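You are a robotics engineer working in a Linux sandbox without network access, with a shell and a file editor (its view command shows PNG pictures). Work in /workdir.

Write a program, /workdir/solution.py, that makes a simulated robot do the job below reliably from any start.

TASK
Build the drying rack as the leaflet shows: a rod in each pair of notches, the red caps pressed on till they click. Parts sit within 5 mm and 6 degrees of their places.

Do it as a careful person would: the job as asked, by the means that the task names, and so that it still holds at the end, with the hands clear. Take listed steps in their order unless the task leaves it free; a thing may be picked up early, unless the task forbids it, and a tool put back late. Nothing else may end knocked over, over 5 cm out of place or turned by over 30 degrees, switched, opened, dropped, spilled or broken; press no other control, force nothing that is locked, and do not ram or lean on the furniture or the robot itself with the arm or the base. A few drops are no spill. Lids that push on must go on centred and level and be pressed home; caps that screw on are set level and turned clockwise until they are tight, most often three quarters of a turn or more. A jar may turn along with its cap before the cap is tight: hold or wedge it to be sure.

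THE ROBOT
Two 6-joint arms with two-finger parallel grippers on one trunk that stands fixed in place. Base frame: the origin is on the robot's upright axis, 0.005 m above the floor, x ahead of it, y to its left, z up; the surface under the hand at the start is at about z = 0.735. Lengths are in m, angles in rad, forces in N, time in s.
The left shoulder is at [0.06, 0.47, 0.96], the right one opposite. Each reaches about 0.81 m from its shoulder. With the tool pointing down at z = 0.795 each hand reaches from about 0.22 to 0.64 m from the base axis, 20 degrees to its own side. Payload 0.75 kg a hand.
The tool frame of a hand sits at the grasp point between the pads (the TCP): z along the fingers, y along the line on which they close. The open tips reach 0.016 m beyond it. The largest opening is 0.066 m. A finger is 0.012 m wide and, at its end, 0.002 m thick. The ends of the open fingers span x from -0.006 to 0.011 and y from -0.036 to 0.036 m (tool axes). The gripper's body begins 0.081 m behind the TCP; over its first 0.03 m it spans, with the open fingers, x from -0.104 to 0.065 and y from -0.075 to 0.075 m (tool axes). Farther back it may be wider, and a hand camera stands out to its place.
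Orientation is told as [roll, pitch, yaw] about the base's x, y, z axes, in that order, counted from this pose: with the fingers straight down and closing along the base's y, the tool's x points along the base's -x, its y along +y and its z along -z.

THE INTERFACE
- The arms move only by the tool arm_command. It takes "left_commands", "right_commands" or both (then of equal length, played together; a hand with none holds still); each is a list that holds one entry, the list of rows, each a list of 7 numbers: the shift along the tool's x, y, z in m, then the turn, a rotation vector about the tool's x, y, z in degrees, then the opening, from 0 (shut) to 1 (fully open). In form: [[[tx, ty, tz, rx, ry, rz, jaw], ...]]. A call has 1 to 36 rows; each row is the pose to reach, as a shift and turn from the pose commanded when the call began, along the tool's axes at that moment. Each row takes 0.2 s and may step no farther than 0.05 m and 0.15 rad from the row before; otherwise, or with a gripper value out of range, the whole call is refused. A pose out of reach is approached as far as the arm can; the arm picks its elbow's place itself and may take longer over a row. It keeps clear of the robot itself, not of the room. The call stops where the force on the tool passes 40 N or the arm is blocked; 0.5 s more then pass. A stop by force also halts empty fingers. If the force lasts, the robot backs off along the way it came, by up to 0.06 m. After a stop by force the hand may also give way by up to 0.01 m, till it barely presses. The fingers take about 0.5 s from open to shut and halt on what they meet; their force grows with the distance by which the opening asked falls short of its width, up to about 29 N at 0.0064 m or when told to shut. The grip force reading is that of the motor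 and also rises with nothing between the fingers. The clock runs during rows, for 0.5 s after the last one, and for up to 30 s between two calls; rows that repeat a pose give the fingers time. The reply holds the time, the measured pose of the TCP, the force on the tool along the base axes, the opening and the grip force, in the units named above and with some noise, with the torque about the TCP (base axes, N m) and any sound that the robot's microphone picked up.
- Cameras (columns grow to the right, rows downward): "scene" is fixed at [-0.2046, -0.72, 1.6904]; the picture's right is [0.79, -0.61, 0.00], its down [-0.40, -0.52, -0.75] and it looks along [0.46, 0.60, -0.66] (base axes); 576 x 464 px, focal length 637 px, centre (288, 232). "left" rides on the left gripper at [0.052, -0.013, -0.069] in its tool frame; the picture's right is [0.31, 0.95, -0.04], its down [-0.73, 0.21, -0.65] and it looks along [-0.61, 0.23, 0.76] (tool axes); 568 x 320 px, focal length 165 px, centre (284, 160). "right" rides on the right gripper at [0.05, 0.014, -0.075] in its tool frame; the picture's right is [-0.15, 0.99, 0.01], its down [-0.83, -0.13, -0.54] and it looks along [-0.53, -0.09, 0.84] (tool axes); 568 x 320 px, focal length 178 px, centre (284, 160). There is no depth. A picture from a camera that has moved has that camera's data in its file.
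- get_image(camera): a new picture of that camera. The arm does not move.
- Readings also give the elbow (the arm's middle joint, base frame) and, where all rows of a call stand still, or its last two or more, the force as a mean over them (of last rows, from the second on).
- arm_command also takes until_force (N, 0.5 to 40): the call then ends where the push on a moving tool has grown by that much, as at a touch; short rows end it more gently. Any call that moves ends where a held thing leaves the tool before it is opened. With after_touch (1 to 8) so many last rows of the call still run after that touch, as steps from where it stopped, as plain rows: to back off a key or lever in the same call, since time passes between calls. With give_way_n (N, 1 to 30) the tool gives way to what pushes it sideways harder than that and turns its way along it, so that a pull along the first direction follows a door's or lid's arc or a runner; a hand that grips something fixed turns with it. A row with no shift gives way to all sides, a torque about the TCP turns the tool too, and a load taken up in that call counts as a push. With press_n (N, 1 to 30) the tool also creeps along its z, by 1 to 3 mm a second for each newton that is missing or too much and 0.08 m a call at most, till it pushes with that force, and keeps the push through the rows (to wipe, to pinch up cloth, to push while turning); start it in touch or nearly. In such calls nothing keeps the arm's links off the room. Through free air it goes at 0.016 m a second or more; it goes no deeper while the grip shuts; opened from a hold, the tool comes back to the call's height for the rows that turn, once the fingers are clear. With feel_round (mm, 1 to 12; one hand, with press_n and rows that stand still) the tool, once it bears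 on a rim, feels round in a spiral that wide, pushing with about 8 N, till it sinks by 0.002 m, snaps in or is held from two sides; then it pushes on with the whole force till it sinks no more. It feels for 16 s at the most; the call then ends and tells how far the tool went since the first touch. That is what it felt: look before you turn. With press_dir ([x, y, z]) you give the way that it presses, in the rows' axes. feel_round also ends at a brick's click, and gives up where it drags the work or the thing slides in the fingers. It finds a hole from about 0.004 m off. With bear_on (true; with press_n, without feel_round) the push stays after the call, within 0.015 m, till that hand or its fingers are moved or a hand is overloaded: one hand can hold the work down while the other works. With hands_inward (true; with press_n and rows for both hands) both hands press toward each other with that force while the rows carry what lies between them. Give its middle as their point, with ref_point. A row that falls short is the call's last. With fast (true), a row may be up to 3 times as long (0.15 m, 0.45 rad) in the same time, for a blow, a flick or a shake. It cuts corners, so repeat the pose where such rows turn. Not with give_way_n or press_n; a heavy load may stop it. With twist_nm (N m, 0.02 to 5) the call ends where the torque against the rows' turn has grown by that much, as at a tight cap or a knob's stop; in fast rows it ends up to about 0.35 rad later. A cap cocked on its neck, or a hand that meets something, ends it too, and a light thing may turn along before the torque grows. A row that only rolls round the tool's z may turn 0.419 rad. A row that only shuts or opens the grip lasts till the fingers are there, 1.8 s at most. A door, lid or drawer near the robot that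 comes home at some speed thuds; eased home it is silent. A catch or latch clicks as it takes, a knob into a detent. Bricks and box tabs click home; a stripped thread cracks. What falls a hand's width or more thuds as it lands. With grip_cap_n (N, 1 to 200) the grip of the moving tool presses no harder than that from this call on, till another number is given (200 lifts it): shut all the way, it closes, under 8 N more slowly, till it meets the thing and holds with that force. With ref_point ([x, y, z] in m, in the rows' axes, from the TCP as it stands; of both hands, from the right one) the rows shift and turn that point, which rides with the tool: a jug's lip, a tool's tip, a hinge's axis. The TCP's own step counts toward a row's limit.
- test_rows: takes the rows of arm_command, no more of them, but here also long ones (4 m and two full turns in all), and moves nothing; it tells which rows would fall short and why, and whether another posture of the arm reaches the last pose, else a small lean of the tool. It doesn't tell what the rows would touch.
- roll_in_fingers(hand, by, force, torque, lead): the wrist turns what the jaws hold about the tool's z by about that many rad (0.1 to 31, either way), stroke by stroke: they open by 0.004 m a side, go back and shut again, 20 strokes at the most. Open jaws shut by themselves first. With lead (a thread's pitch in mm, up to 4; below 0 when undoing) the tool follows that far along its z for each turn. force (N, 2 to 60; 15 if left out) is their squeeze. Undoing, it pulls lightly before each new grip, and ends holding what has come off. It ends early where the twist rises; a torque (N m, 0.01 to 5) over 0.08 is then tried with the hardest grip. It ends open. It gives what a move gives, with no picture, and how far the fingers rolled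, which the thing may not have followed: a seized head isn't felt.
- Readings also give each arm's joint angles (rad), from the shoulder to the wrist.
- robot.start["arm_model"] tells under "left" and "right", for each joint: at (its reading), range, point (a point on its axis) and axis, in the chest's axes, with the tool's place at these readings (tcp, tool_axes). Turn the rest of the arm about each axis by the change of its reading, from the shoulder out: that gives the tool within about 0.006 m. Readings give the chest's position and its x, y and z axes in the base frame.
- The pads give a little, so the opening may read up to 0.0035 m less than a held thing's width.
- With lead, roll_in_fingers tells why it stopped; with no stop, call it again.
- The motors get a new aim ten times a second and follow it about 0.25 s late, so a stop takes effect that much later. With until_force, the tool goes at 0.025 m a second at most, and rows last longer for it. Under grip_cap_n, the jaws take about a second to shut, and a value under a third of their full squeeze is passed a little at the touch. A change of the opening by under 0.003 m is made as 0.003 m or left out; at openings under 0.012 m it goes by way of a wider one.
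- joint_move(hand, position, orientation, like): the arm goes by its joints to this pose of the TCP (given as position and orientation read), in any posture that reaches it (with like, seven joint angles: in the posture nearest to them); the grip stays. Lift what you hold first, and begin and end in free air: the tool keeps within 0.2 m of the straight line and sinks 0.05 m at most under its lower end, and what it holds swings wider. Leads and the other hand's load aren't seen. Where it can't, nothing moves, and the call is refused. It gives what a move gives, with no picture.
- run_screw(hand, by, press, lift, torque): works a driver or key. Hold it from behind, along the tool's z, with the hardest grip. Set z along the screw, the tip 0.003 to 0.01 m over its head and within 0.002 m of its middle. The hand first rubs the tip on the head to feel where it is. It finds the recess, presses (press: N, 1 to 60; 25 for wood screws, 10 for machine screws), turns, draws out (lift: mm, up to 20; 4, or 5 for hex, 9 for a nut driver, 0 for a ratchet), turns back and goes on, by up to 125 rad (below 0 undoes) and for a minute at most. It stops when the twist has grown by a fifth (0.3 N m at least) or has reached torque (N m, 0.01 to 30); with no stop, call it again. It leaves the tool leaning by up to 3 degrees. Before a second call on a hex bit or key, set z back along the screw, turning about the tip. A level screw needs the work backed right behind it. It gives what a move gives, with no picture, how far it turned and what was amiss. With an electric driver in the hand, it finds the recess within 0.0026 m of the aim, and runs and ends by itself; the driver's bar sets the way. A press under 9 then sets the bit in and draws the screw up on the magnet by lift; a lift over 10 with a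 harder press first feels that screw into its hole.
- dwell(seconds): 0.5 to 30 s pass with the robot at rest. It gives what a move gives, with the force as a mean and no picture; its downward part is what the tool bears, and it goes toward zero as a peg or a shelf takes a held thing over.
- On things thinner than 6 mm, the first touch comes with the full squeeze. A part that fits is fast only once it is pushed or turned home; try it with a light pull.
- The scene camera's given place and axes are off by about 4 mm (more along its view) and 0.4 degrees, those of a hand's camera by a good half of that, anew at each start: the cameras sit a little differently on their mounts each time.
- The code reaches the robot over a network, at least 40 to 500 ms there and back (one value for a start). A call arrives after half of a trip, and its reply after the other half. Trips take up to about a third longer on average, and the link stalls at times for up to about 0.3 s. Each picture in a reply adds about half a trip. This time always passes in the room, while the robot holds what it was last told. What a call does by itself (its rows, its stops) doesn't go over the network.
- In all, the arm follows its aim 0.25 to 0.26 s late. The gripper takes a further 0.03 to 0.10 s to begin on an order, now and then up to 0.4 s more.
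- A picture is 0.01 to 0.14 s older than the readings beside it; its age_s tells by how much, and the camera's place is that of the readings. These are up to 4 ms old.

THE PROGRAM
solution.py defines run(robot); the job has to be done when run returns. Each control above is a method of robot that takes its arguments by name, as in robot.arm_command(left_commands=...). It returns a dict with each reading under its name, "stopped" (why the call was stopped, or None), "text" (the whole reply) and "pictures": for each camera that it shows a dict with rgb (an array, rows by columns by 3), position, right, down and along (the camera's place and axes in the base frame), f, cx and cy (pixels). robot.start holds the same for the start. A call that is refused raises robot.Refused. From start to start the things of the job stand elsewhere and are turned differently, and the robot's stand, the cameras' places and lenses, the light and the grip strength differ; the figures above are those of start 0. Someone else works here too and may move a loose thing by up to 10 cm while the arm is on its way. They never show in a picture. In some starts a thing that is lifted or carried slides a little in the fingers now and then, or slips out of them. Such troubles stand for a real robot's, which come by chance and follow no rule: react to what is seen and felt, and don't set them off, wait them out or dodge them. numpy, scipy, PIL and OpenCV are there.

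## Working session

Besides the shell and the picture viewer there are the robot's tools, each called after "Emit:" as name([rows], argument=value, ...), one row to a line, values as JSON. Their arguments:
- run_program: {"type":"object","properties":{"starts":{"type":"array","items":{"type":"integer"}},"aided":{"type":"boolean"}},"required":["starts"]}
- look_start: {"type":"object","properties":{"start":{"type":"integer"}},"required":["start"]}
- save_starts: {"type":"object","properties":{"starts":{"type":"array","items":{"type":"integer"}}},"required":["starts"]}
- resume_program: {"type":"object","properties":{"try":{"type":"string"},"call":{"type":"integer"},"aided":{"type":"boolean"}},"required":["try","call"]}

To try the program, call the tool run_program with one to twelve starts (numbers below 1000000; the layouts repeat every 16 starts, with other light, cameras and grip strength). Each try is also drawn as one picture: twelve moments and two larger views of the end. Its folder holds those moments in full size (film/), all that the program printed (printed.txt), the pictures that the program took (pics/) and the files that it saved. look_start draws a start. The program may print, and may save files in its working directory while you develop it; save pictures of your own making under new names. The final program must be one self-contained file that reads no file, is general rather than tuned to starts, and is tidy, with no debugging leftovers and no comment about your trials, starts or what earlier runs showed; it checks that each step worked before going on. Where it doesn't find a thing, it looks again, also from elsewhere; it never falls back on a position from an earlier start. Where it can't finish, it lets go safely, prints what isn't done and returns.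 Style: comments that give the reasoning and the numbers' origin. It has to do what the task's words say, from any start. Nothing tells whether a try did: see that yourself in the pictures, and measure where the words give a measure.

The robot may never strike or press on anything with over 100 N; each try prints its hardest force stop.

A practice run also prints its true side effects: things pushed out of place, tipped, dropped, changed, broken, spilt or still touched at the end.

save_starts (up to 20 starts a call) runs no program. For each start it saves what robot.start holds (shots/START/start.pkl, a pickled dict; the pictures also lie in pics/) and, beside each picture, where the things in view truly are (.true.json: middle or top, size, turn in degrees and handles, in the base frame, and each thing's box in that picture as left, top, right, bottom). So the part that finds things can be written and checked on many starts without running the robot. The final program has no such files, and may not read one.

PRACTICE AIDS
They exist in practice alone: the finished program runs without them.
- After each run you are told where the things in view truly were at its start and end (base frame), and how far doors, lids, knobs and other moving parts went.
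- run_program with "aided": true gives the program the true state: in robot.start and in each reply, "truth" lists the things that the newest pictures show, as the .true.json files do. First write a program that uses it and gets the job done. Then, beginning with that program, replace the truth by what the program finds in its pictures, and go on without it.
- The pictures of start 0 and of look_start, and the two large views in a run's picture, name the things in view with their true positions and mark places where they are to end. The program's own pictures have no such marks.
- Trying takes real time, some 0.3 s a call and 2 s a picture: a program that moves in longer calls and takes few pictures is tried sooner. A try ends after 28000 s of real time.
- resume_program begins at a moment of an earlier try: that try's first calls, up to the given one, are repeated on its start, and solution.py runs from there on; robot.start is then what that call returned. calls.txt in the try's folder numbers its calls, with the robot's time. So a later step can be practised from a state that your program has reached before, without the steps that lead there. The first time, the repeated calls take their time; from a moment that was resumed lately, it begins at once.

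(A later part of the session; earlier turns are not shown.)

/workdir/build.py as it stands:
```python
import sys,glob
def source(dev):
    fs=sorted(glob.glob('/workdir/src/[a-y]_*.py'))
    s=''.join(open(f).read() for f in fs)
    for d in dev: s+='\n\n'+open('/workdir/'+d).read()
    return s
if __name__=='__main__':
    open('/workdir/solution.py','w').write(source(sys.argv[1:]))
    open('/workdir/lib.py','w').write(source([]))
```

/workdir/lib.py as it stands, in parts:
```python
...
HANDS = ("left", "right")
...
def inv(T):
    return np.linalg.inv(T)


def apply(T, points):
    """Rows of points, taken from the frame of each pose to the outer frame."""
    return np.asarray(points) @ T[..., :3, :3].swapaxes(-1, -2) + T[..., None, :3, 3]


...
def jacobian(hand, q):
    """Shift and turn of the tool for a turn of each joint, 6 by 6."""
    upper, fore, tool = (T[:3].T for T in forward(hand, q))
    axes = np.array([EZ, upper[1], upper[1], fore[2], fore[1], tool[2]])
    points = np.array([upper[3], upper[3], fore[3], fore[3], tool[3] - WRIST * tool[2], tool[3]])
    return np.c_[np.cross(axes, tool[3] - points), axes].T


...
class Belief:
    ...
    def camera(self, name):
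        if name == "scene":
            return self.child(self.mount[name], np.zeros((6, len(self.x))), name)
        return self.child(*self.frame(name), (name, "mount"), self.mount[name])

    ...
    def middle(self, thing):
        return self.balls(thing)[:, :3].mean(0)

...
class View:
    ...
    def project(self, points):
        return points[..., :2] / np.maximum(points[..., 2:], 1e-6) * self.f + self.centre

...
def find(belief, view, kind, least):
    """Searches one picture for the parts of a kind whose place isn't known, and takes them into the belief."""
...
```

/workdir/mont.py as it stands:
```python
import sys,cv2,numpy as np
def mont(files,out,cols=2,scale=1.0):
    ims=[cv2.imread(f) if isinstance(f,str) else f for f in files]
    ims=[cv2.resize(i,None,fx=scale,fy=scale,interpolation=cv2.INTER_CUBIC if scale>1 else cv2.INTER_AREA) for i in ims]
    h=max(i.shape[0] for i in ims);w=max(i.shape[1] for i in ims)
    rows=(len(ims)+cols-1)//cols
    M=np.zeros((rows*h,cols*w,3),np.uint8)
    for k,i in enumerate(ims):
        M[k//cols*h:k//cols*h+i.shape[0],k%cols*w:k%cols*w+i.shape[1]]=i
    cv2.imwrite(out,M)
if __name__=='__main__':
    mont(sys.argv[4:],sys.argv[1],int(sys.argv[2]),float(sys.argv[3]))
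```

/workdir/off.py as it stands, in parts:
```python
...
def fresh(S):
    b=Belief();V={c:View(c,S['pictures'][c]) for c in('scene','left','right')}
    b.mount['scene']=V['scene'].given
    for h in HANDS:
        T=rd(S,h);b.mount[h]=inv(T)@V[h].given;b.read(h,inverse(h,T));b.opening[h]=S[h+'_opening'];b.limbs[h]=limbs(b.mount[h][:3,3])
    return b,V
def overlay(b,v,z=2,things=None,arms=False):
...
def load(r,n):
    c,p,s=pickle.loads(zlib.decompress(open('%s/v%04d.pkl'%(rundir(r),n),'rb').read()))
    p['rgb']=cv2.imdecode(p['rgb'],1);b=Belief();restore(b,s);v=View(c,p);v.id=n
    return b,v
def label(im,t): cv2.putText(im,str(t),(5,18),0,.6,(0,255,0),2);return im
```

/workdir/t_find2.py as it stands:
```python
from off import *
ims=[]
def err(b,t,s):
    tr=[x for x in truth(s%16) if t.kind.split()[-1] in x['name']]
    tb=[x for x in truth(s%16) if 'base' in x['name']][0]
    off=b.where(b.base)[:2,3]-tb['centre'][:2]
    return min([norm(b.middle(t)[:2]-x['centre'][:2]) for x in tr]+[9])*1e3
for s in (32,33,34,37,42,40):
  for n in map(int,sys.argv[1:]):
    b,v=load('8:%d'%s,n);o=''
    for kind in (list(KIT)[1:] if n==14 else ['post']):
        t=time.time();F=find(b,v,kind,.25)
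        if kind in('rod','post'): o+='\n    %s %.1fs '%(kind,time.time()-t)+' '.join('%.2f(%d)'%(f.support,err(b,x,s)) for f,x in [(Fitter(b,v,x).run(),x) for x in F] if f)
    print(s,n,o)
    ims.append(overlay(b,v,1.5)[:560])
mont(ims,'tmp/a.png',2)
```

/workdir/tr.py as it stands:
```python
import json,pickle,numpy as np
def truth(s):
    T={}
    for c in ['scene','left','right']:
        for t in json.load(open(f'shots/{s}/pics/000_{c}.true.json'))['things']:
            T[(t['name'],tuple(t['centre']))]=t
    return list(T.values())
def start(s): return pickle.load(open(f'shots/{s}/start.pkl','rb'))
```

View /workdir/tmp/a.png

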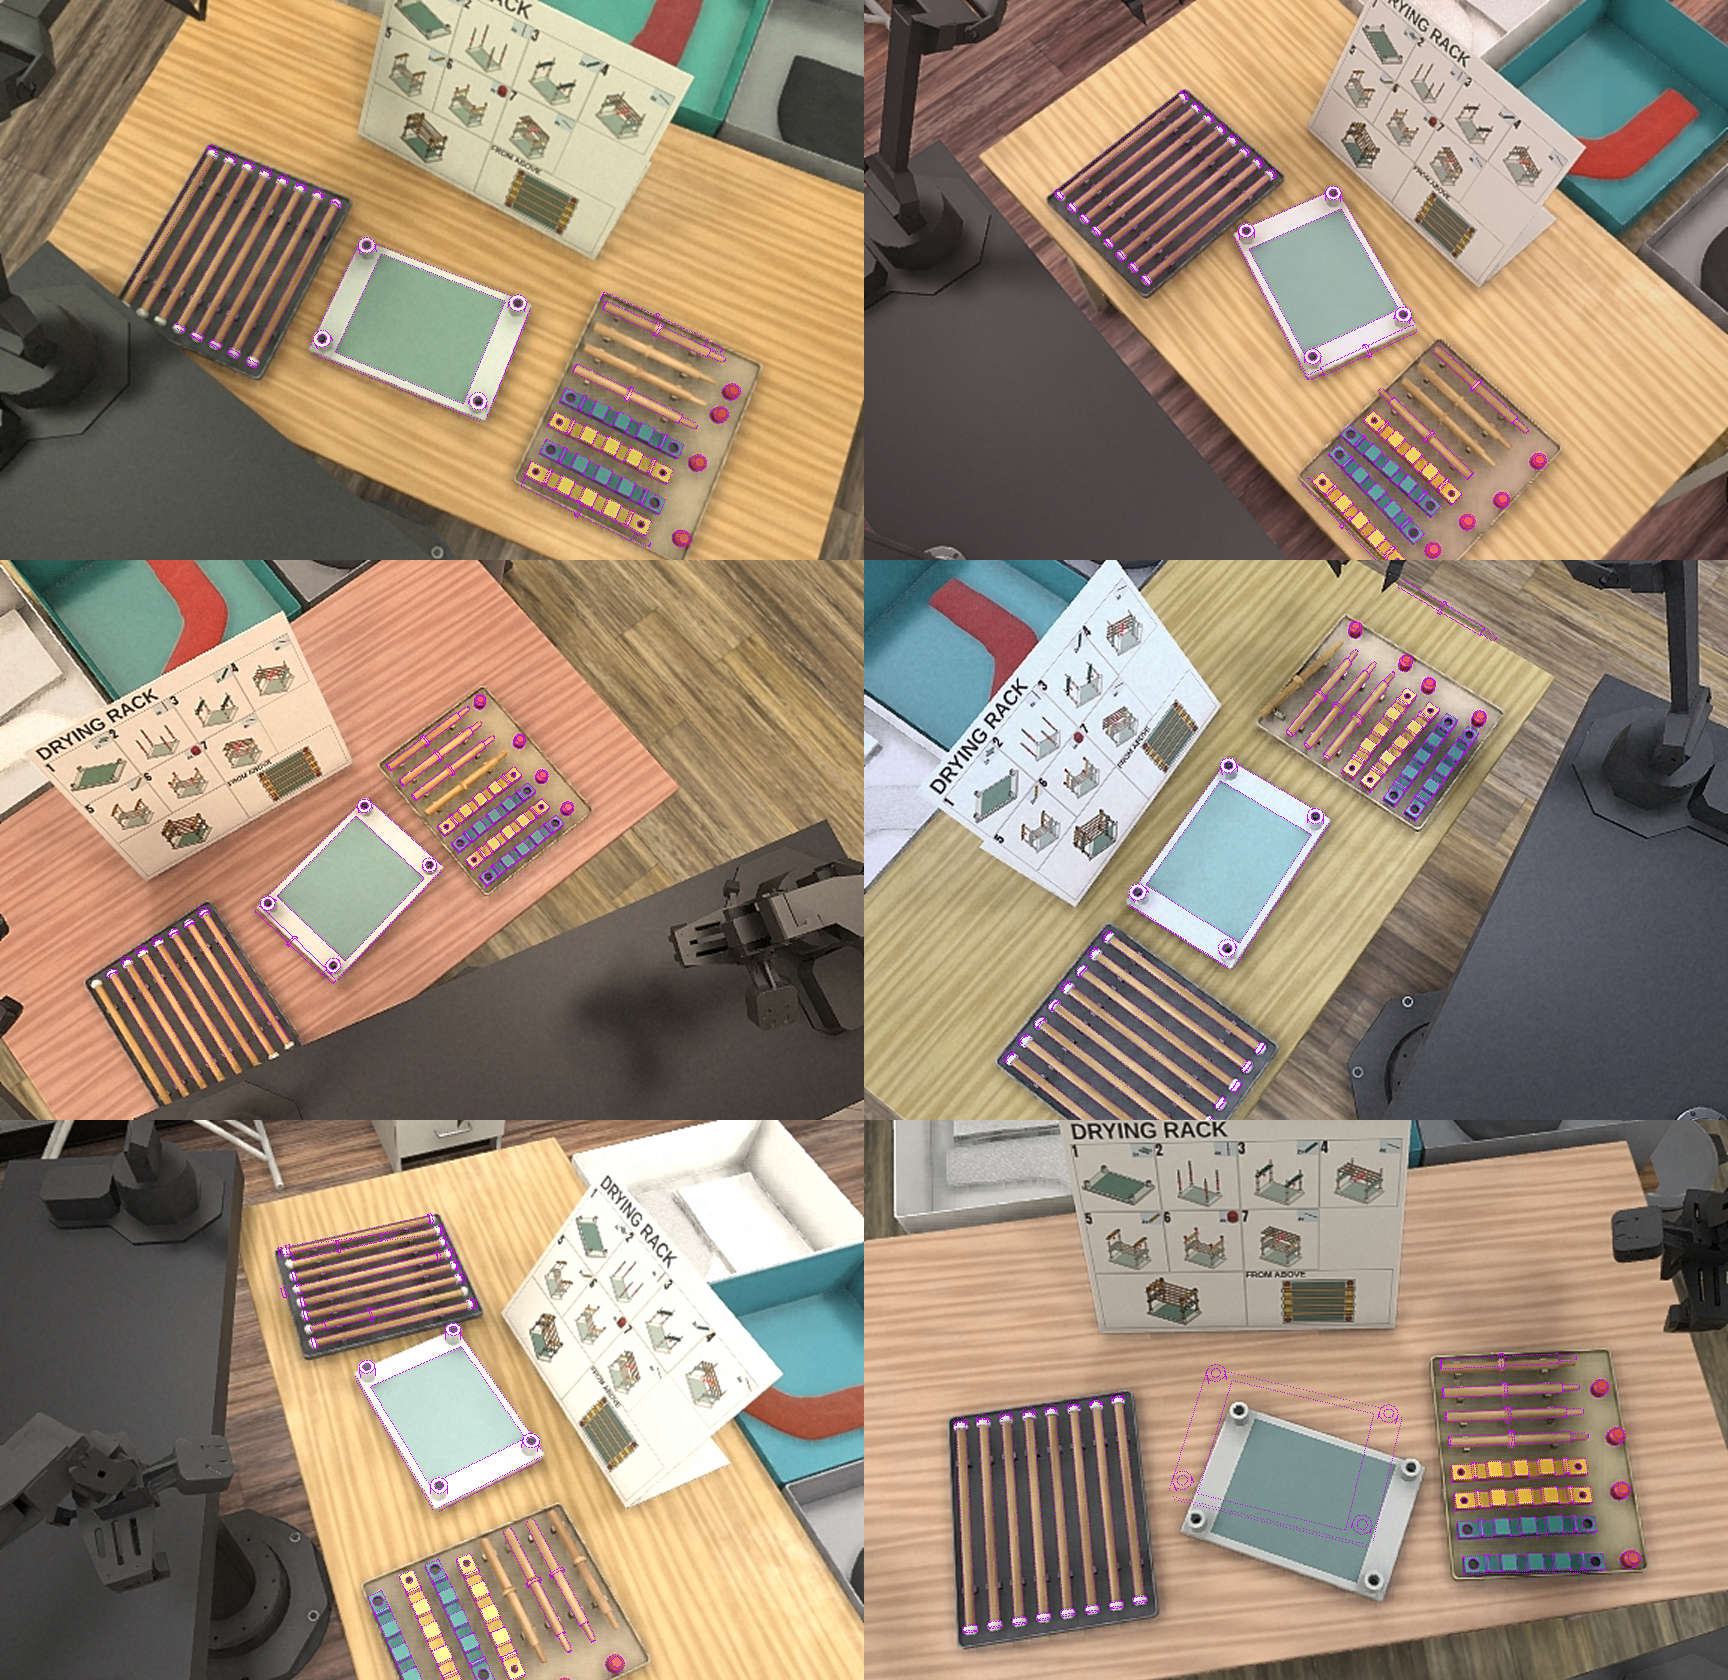

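```bash
cd /workdir && export OMP_NUM_THREADS=1 && sed -i 's/overlay(b,v,1.5)\[:560\]/overlay(b,v,1.5)[:560] if n==14 else overlay(b,v,1.1)[:260]/; s/a.png.,2/a.png'"'"',2 if n==14 else 3/' t_find2.py && python t_find2.py 15 16
```

```text
32 15 
    post 1.7s 0.82(3) 0.78(4) 0.70(4) 0.42(4)
32 16 
    post 1.6s 0.79(5) 0.60(27) 0.54(27) 0.47(14)
33 15 
    post 1.7s 0.73(4) 0.65(4) 0.51(35) 0.47(19)
33 16 
    post 1.6s 0.76(4) 0.74(4) 0.76(3) 0.70(4)
34 15 
    post 1.4s 0.79(6) 0.75(3) 0.74(22) 0.70(4)
34 16 
    post 1.6s 0.83(3) 0.77(4) 0.76(4) 0.33(27)
37 15 
    post 1.6s 0.77(3) 0.72(2) 0.72(2) 0.69(6)
37 16 
    post 1.4s 0.81(2) 0.66(2) 0.64(2) 0.44(273)
42 15 
    post 1.7s 0.82(6) 0.80(6) 0.76(6) 0.41(125)
42 16 
    post 1.6s 0.74(8) 0.82(8) 0.56(398) 0.67(11)
40 15 
    post 1.8s 0.79(15) 0.73(11) 0.72(14) 0.66(13)
40 16 
    post 1.4s 0.76(7) 0.66(6) 0.63(7) 0.51(9)
```

View /workdir/tmp/a.png

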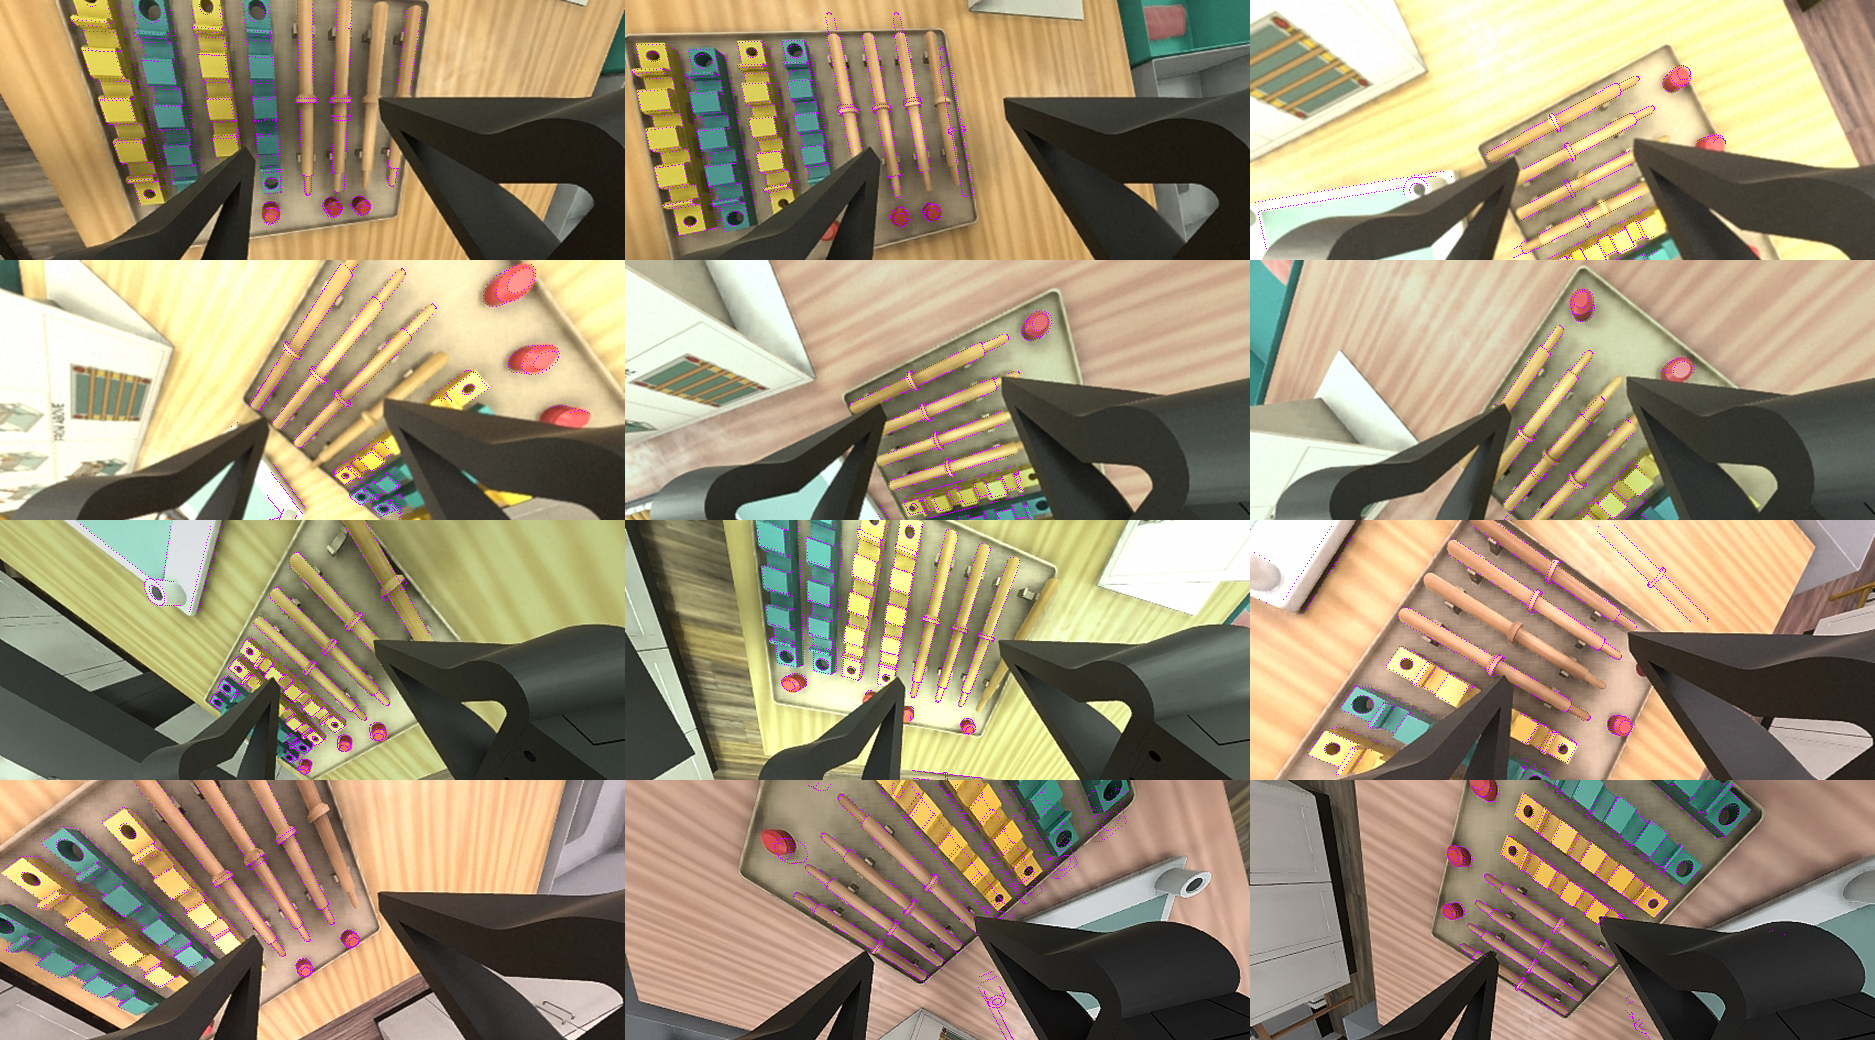

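```bash
cd /workdir && export OMP_NUM_THREADS=1 && cat > tmp/z.py <<'E'
import sys; sys.path.insert(0,'.')
from off import *
ims=[]
for s,n,x0,x1 in ((33,16,180,480),(37,16,200,500)):
    b,v=load('8:%d'%s,n);find(b,v,'post',.25)
    ims.append(overlay(b,v,2.5)[:550,int(x0*2.5):int(x1*2.5)])
mont(ims,'tmp/a.png',2)
E
python tmp/z.py
```

```text
(no output)
```

View /workdir/tmp/a.png

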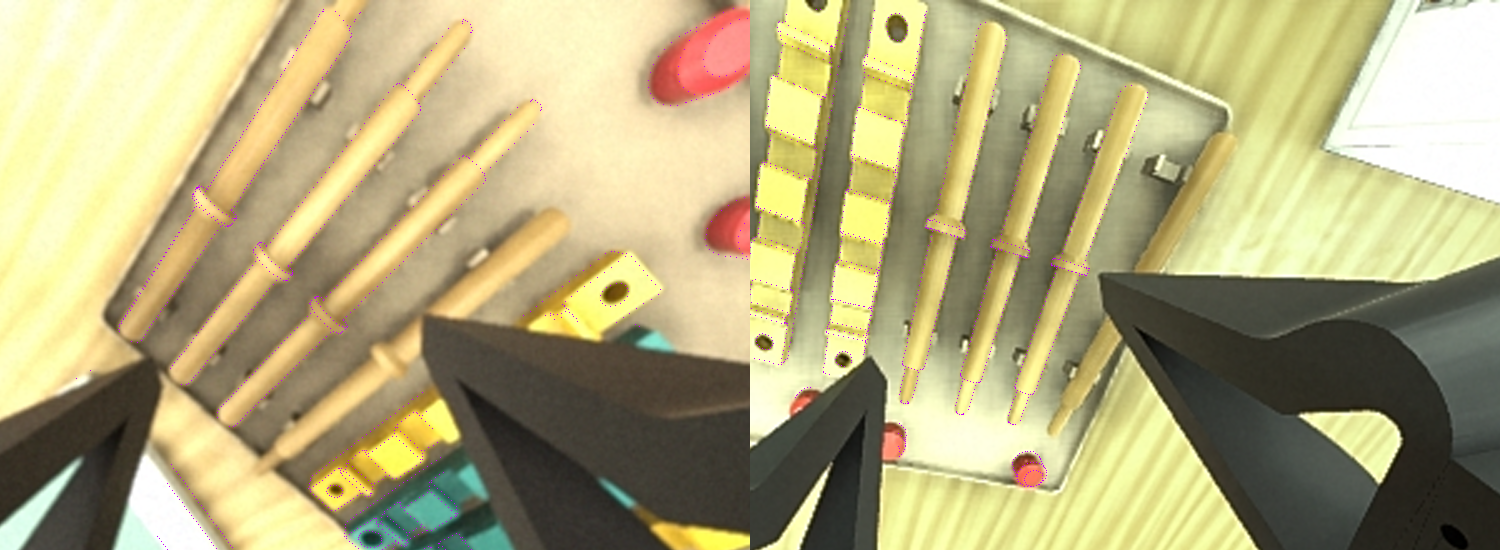

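Emit:
save_starts(starts=[33,37])

```text
shots/33: start.pkl, pics/000_scene.true.json, pics/000_right.true.json, pics/000_left.true.json
shots/37: start.pkl, pics/000_scene.true.json, pics/000_right.true.json, pics/000_left.true.json
```

```bash
cd /workdir && export OMP_NUM_THREADS=1 && ls runs/008_start37 | head -30; python -c "
from tr import *
for s in (1,33,5,37):
  for t in truth(s):
    if 'post' in t['name']: print(s,t['centre'],t['yaw'],t['tilt'],t['foot_top_z'])"
cat > tmp/z.py <<'E'
import sys; sys.path.insert(0,'.')
from off import *
ims=[]
for s,n,x0,x1,y0,y1 in ((33,16,250,450,50,200),(37,16,300,500,30,180)):
    b,v=load('8:%d'%s,n)
    ims.append(cv2.resize(v.rgb[y0:y1,x0:x1,::-1],None,fx=3,fy=3,interpolation=cv2.INTER_CUBIC))
mont(ims,'tmp/b.png',2)
E
python tmp/z.py
```

```text
calls.pkl
calls.txt
film
film.png
log.txt
pics
printed.txt
solution.py
v0001.pkl
v0002.pkl
v0003.pkl
v0004.pkl
v0005.pkl
v0006.pkl
v0007.pkl
v0008.pkl
v0009.pkl
v0010.pkl
v0011.pkl
v0012.pkl
v0013.pkl
v0014.pkl
v0015.pkl
v0016.pkl
1 [0.581, -0.275, 0.759] -176.0 90 [0.747, 0.77]
1 [0.544, -0.278, 0.759] -176.0 90 [0.747, 0.77]
1 [0.507, -0.281, 0.759] -176.0 90 [0.747, 0.771]
1 [0.468, -0.268, 0.759] 4.0 90 [0.747, 0.771]
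33 [0.581, -0.275, 0.759] -176.0 90 [0.747, 0.77]
33 [0.544, -0.278, 0.759] -176.0 90 [0.747, 0.77]
33 [0.507, -0.281, 0.759] -176.0 90 [0.747, 0.771]
33 [0.468, -0.268, 0.759] 4.0 90 [0.747, 0.771]
5 [0.619, -0.406, 0.766] 163.0 90 [0.754, 0.778]
5 [0.575, -0.397, 0.765] 172.0 90 [0.753, 0.778]
5 [0.537, -0.392, 0.765] 172.0 90 [0.753, 0.777]
5 [0.499, -0.387, 0.765] 172.0 90 [0.753, 0.777]
37 [0.619, -0.406, 0.766] 163.0 90 [0.754, 0.778]
37 [0.575, -0.397, 0.765] 172.0 90 [0.753, 0.778]
37 [0.537, -0.392, 0.765] 172.0 90 [0.753, 0.777]
37 [0.499, -0.387, 0.765] 172.0 90 [0.753, 0.777]
```

View /workdir/tmp/b.png

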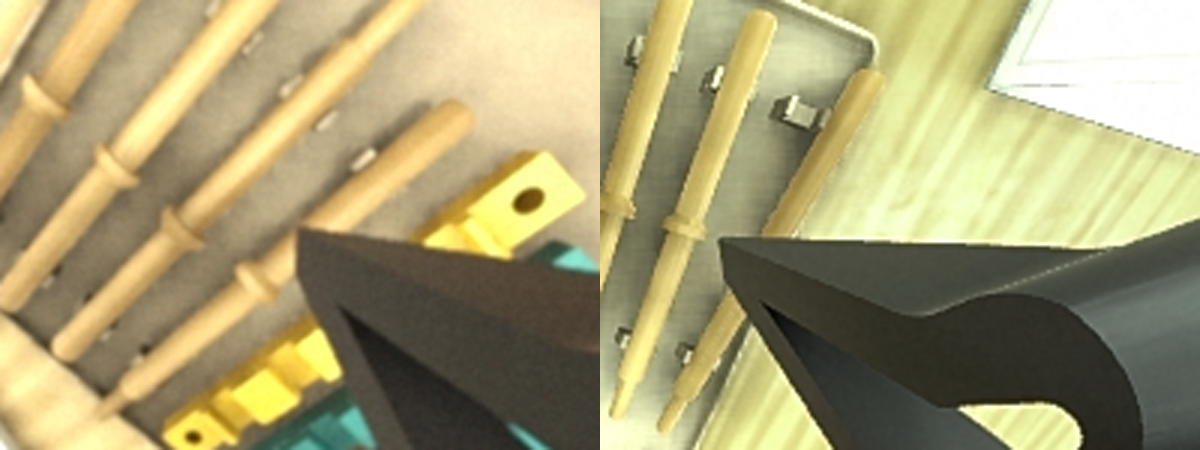

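```bash
cd /workdir && python -c "
from tr import *
for s in range(16):
  o=''
  for k in ('post','rail','rod'):
    T=[t for t in truth(s) if k in t['name'].split()]
    o+=' | %s '%k+' '.join('%d/%d'%(t['yaw'],t['tilt']) for t in T)
  print(s,o)"
export OMP_NUM_THREADS=1
cat > tmp/z.py <<'E'
import sys; sys.path.insert(0,'.')
from off import *
ims=[]
for s in range(16):
    b,V=fresh(start(s));v=V['scene'];find(b,v,'base',.4);F=find(b,v,'cap',.3)
    for i in range(4):
        if i<len(F):
            u=v.project(apply(inv(b.camera('scene')[0]),[b.middle(F[i])]))[0]
            ims.append(label(cv2.resize(cv2.getRectSubPix(v.rgb[:,:,::-1].copy(),(24,24),tuple(map(float,u))),None,fx=4,fy=4,interpolation=cv2.INTER_CUBIC),s))
        else: ims.append(np.zeros((96,96,3),np.uint8))
mont(ims,'tmp/b.png',16)
E
python tmp/z.py
```

```text
0  | post -168/90 -168/90 -168/90 -168/90 | rail -168/0 -169/0 -168/0 -168/0 | rod 105/90 -75/90 -75/90 -75/90 -75/90 -75/90 -75/90
1  | post -176/90 -176/90 -176/90 4/90 | rail -174/0 -178/0 4/0 3/0 | rod 95/90 -85/90 -85/90 -85/90 -85/90 -85/90 -85/90
2  | post -164/90 -164/90 -164/90 -164/90 | rail 16/0 16/0 16/0 16/0 | rod -79/90 -79/90 -79/90 -79/90 -79/90 -79/90 -79/90
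3  | post 174/90 174/90 174/90 174/90 | rail 174/0 -6/0 178/0 -4/0 | rod 86/90 -94/90 -94/90 -94/90 -94/90 -94/90 -94/90
4  | post 171/90 171/90 171/90 171/90 | rail 171/0 -9/0 171/0 174/0 | rod 78/90 -102/90 -102/90 -102/90 -102/90 -102/90 -102/90
5  | post 163/90 172/90 172/90 172/90 | rail 172/0 172/0 172/0 -11/0 | rod 83/90 -97/90 -97/90 -97/90 -97/90 -97/90 -97/90
6  | post 166/90 166/90 166/90 166/90 | rail 166/0 166/0 169/0 166/0 | rod 82/90 -98/90 -98/90 -98/90 -98/90 -98/90 -98/90
7  | post 2/90 2/90 2/90 2/90 | rail -179/0 -178/0 179/0 -178/0 | rod 102/90 -78/90 -78/90 -78/90 -78/90 -78/90 -78/90
8  | post 165/90 165/90 165/90 165/90 | rail -16/0 165/0 -15/0 165/0 | rod 82/90 -98/90 -98/90 -98/90 -98/90 -98/90 -98/90
9  | post 164/90 164/90 164/90 164/90 | rail -16/0 164/0 -16/0 163/0 | rod 91/90 -89/90 -89/90 -89/90 -89/90 -89/90 -89/90
10  | post -161/90 -161/90 -161/90 -161/90 | rail -161/0 21/0 19/0 -162/0 | rod 103/90 -77/90 -77/90 -77/90 -77/90 -77/90 -77/90
11  | post -157/90 -157/90 -157/90 -157/90 | rail -157/0 23/0 -157/0 26/0 | rod -84/90 -84/90 -84/90 -84/90 -84/90 -84/90 -84/90
12  | post 177/90 177/90 177/90 177/90 | rail 177/0 0/0 -5/0 177/0 | rod 86/90 -94/90 -94/90 -94/90 -94/90 -94/90 -94/90
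13  | post -171/90 -171/90 -171/90 -171/90 | rail 6/0 -173/0 -171/0 9/0 | rod -71/90 -71/90 -71/90 -71/90 -71/90 -71/90 -71/90
14  | post 174/90 174/90 174/90 174/90 | rail 174/0 172/0 174/0 174/0 | rod 80/90 -100/90 -100/90 -100/90 -100/90 -100/90 -100/90
15  | post -166/90 14/90 14/90 14/90 | rail -166/0 14/0 14/0 -166/0 | rod -82/90 -82/90 -82/90 -82/90 -82/90 -82/90 -82/90
```

View /workdir/tmp/b.png

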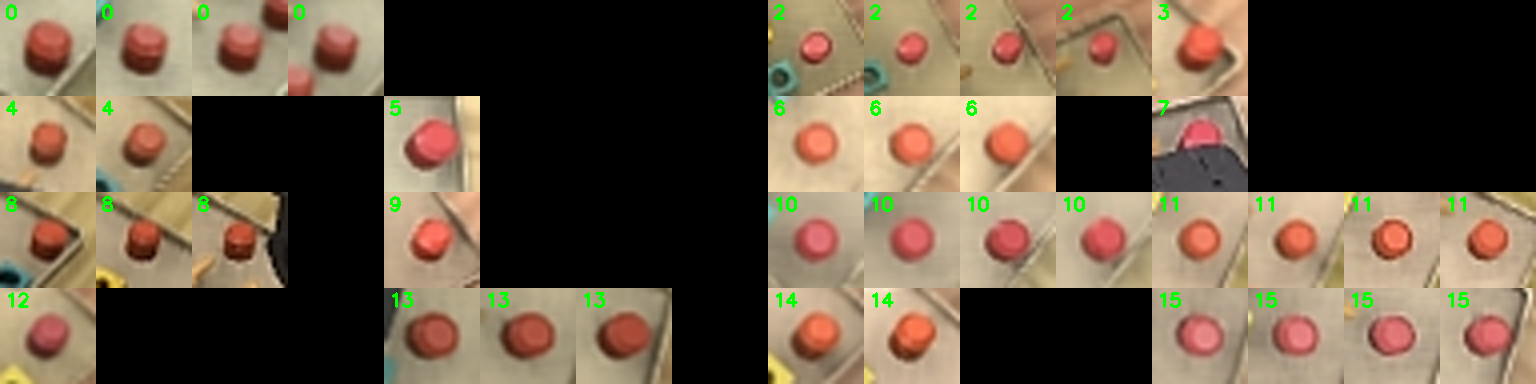

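```bash
cd /workdir && export OMP_NUM_THREADS=1
cat > tmp/z.py <<'E'
import sys; sys.path.insert(0,'.')
from off import *
for f in sorted(glob.glob('runs/00[89]*/calls.pkl')):
    C=pickle.load(open(f,'rb'))
    for h in HANDS:
        c=[x for x in C if x[0]==h]
        if len(c)<20: continue
        A=np.concatenate([np.c_[(inv(jacobian(h,x[4]).T)*(x[3]-x[4]))[:3],np.eye(3)] for x in c]);F=np.concatenate([x[6] for x in c])
        k=np.linalg.lstsq(A,-F,rcond=None)[0];print(f[5:16],h[0],len(c),k,np.std(F),np.std(F+A@k))
E
python tmp/z.py; cat runs/009*/log.txt | tail -62 | cut -c1-170; ls runs
```

```text
008_start32 l 92 [ 19.21  39.01  41.03   4.62 -19.9    0.03  -0.29   0.2   -1.13] 1.241921754371972 0.6895930731947064
008_start32 r 108 [ 46.11  33.13  36.98  -8.07 -42.75 -12.66  -0.24  -0.1   -1.08] 1.6840574166922129 0.9784980758975739
008_start33 l 107 [ 13.4   33.52  32.19  16.76 -30.24 -13.     0.32  -0.27  -1.1 ] 1.3296829670741397 0.7634283171732592
008_start33 r 88 [ 12.47  33.66  32.65  -6.18 -20.36   0.14   0.28   0.25  -1.16] 1.374652472986392 0.7632520145129076
008_start34 l 79 [ -3.19  31.92  31.55  -2.75 -16.5   -1.73   0.21  -0.06  -0.71] 1.2770666585876562 0.7605584001583068
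008_start34 r 111 [ 10.78  29.32  19.51   1.75 -40.22  -4.7    0.6    0.7   -0.92] 1.50511223512328 0.9929839438337857
008_start37 l 103 [  5.74  32.68  31.91 -12.99   2.83  -8.99   0.39  -0.12  -1.23] 1.3639997751160697 0.8532491478134321
008_start37 r 101 [ 36.15  32.14  24.73   9.77 -39.52 -19.08   0.46   0.23  -0.71] 1.4641437248208313 0.9317873589697113
008_start40 l 107 [ 32.58  32.06   9.08  -8.49 -12.58  -2.92   1.18  -1.66  -1.1 ] 1.8850312581256041 1.1901539445932996
008_start40 r 99 [ 33.68  31.19  37.13  -4.75 -28.08   7.68  -0.13   0.17  -0.76] 1.297965342930249 0.8193858882693247
008_start42 l 103 [ 25.27  34.01  36.01  15.94 -47.41  -3.93   0.29  -0.23  -1.08] 1.478947334778631 0.9379689199563006
008_start42 r 112 [ 18.23  33.31  36.6   20.33 -51.44 -16.55   0.44   0.32  -0.99] 1.7336162118727512 0.9941412815898916
009_start33 r 156 [  24.63   47.86   -4.08 -107.3     0.4    12.45    3.33    1.45   -0.31] 2.331943169362931 0.9035893711507558
[  24    28] row 1 1.0s [-0.11  0.29  0.88 -0.43 -0.1   0.13] [0.06 0.1  0.19 0.15 0.19 0.11]
[  24    28]      q3 [0.81 0.81 0.97 0.9  0.9  1.11 1.02 1.08 0.47 0.69 0.74 0.66 0.93 1.09] 
                  q6 [-0.29 -0.11 -0.02  0.15  0.12  0.04  0.15  0.13  0.26  0.05  0.15  0.42  0.06  0.08]
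[  39    42] row -1 1.0s [0.08 2.11 0.49 0.1  0.21 0.05] [0.06 0.12 0.15 0.15 0.19 0.15]
[  39    42]      q3 [0.14 0.24 0.35 0.52 0.31 0.25 0.7  0.74 0.66 0.48 0.4  0.37 0.43 0.62] 
                  q6 [ 0.28  0.24  0.17 -0.04 -0.08 -0.18 -0.02  0.08  0.07  0.37  0.13 -0.05  0.28 -0.07]
[  54    57] jm 1 0.9s [-0.11  0.35  0.81 -0.4  -0.09  0.01] [0.04 0.1  0.13 0.16 0.16 0.13]
[  54    57]      q3 [0.86 0.67 0.73 0.73 0.72 0.92 0.97 0.73 0.62 0.76 0.64 0.9  1.02 0.99] 
                  q6 [-0.23 -0.18 -0.11  0.12  0.06  0.02  0.06 -0.17  0.09  0.09  0.27 -0.08 -0.18 -0.  ]
[  69    71] jm -1 0.9s [0.11 2.26 0.23 0.09 0.12 0.  ] [0.07 0.08 0.12 0.17 0.15 0.2 ]
[  69    71]      q3 [-0.28  0.36  0.25  0.16  0.07  0.2   0.2   0.36  0.52  0.3   0.11  0.15  0.22  0.26] 
                  q6 [-0.01  0.19 -0.03  0.01  0.06  0.01 -0.23 -0.02 -0.01 -0.22 -0.19 -0.14  0.39  0.41]
[  84    86] tiny 1 0.9s [ 0.07  0.19  1.21 -0.35 -0.47 -0.33] [0.01 0.01 0.01 0.01 0.01 0.01]
[  84    86]      q3 [1.19 1.19 1.19 1.2  1.2  1.2  1.2  1.2  1.21 1.21 1.21 1.21 1.21 1.22] 
                  q6 [-0.32 -0.32 -0.32 -0.32 -0.32 -0.33 -0.33 -0.33 -0.33 -0.33 -0.34 -0.34 -0.34 -0.34]
[  99   100] tiny -1 0.9s [-0.14  2.56 -0.61  0.16  0.78  0.47] [0.01 0.01 0.01 0.01 0.01 0.01]
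[  99   100]      q3 [-0.59 -0.59 -0.59 -0.6  -0.6  -0.6  -0.6  -0.6  -0.61 -0.61 -0.61 -0.61 -0.61 -0.62] 
                  q6 [0.46 0.46 0.46 0.47 0.47 0.47 0.47 0.47 0.48 0.48 0.48 0.48 0.48 0.49]
[ 114   120] still 1 1.3s [-0.11  0.28  0.86 -0.24 -0.09  0.06] [0.07 0.1  0.17 0.2  0.25 0.2 ]
[ 114   120]      q3 [0.85 0.7  0.72 0.88 1.11 1.16 0.55 0.65 0.76 0.77 0.98 0.91 0.96 0.83] 
                  q6 [-0.02  0.17  0.04 -0.13 -0.22  0.04  0.32  0.36  0.29 -0.11 -0.19 -0.1   0.19  0.25]
[ 129   139] still -1 1.3s [0.12 2.08 0.49 0.07 0.12 0.06] [0.05 0.08 0.14 0.15 0.2  0.14]
[ 129   139]      q3 [0.62 0.69 0.43 0.44 0.51 0.4  0.54 0.72 0.69 0.38 0.39 0.3  0.38 0.72] 
                  q6 [ 0.22  0.05  0.06  0.35 -0.11 -0.15 -0.05 -0.01  0.15  0.13  0.07  0.23 -0.05  0.14]
[ 144   168] slow 1 1.9s [-0.12  0.1   1.13 -0.36 -0.    0.07] [0.04 0.09 0.13 0.19 0.12 0.16]
[ 144   168]      q3 [1.18 1.15 0.99 1.24 1.03 0.99 0.91 1.15 1.18 1.15 1.42 1.07 1.15 1.25] 
                  q6 [ 0.13  0.12 -0.13 -0.2   0.09  0.05  0.3   0.2   0.35  0.04  0.    0.19  0.04 -0.11]
[ 159   196] slow -1 1.9s [0.1  1.9  0.77 0.12 0.12 0.06] [0.07 0.05 0.08 0.23 0.14 0.28]
[ 159   196]      q3 [0.79 0.87 0.81 0.9  0.64 0.65 0.81 0.69 0.8  0.76 0.75 0.9  0.84 0.73] 
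                  q6 [ 0.04 -0.03 -0.   -0.08 -0.17 -0.12  0.11  0.27  0.34 -0.07 -0.27 -0.27  0.42  0.62]
[ 174   211] big 1 1.0s [-0.08 -0.08  1.54 -0.26 -0.2  -0.06] [0.07 0.15 0.28 0.12 0.21 0.19]
[ 174   211]      q3 [1.67 1.11 1.27 1.46 0.91 1.57 1.76 1.79 1.66 1.74 1.12 1.73 1.73 1.75] 
                  q6 [-0.25  0.03  0.1  -0.24  0.32 -0.19  0.28 -0.27 -0.17 -0.2  -0.02 -0.02 -0.26 -0.09]
[ 189   225] big -1 0.9s [ 0.13  1.86  0.78 -0.06  0.09  0.26] [0.05 0.15 0.24 0.15 0.23 0.12]
[ 189   225]      q3 [0.88 0.57 0.97 0.76 1.13 1.22 0.72 0.37 0.89 0.51 0.53 0.84 0.84 0.63] 
                  q6 [0.31 0.22 0.24 0.39 0.05 0.18 0.36 0.35 0.07 0.32 0.33 0.32 0.14 0.39]
[ 204   240] jmbig 1 1.0s [-0.09  0.32  0.94 -0.32 -0.19 -0.11] [0.06 0.15 0.21 0.15 0.21 0.19]
[ 204   240]      q3 [1.34 1.23 1.19 0.78 1.07 1.02 0.65 1.06 0.61 0.96 0.61 0.98 1.1  1.25] 
                  q6 [ 0.01 -0.1  -0.39 -0.11 -0.23 -0.15 -0.14  0.01  0.26 -0.29  0.14 -0.29  0.09 -0.21]
[ 219   254] jmbig -1 0.9s [0.06 2.36 0.06 0.04 0.33 0.15] [0.07 0.12 0.24 0.25 0.23 0.23]
[ 219   254]      q3 [-0.05 -0.01  0.01  0.3   0.24  0.24  0.08 -0.21 -0.06  0.39 -0.15 -0.28 -0.28  0.4 ] 
                  q6 [ 0.4   0.34  0.24  0.18 -0.13  0.25 -0.26  0.5   0.03  0.08  0.18  0.21  0.56 -0.03]
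[ 219   254] t: 253.8
left_position: [0.5559, 0.4723, 0.9805]
left_orientation: [0.009, 0.003, 0.903]
left_wrist_force: [-2.5, -0.2, 1.0]
left_moment: [0.01, 0.09, -0.02]
left_opening: 0.066
left_grip_force: 0.1
left_joint angles: [-0.003, 0.508, 0.0, 1.107, -0.002, 1.538, 0.897]
left_elbow: [0.258, 0.4709, 1.1928]
right_position: [0.5938, -0.1744, 0.9488]
right_orientation: [0.52, -0.234, -0.113]
right_wrist_force: [4.9, 2.0, -0.5]
right_moment: [-0.01, 0.02, 0.01]
right_opening: 0.066
right_grip_force: 0.0
right_joint angles: [0.396, 0.641, 0.0, 1.091, 0.414, 0.993, 0.291]
right_elbow: [0.2689, -0.3827, 1.1649]
chest position: [0.0001, 0.0001, 0.9599]
chest axes: [[1.0, 0.0, 0.0], [0.0, 1.0, 0.0], [0.0, 0.0, 1.0]]
002_start3
004_start3
005_start3
006_start20
006_start3
007_start3
008_start32
008_start33
008_start34
008_start37
008_start40
008_start42
009_start33
```

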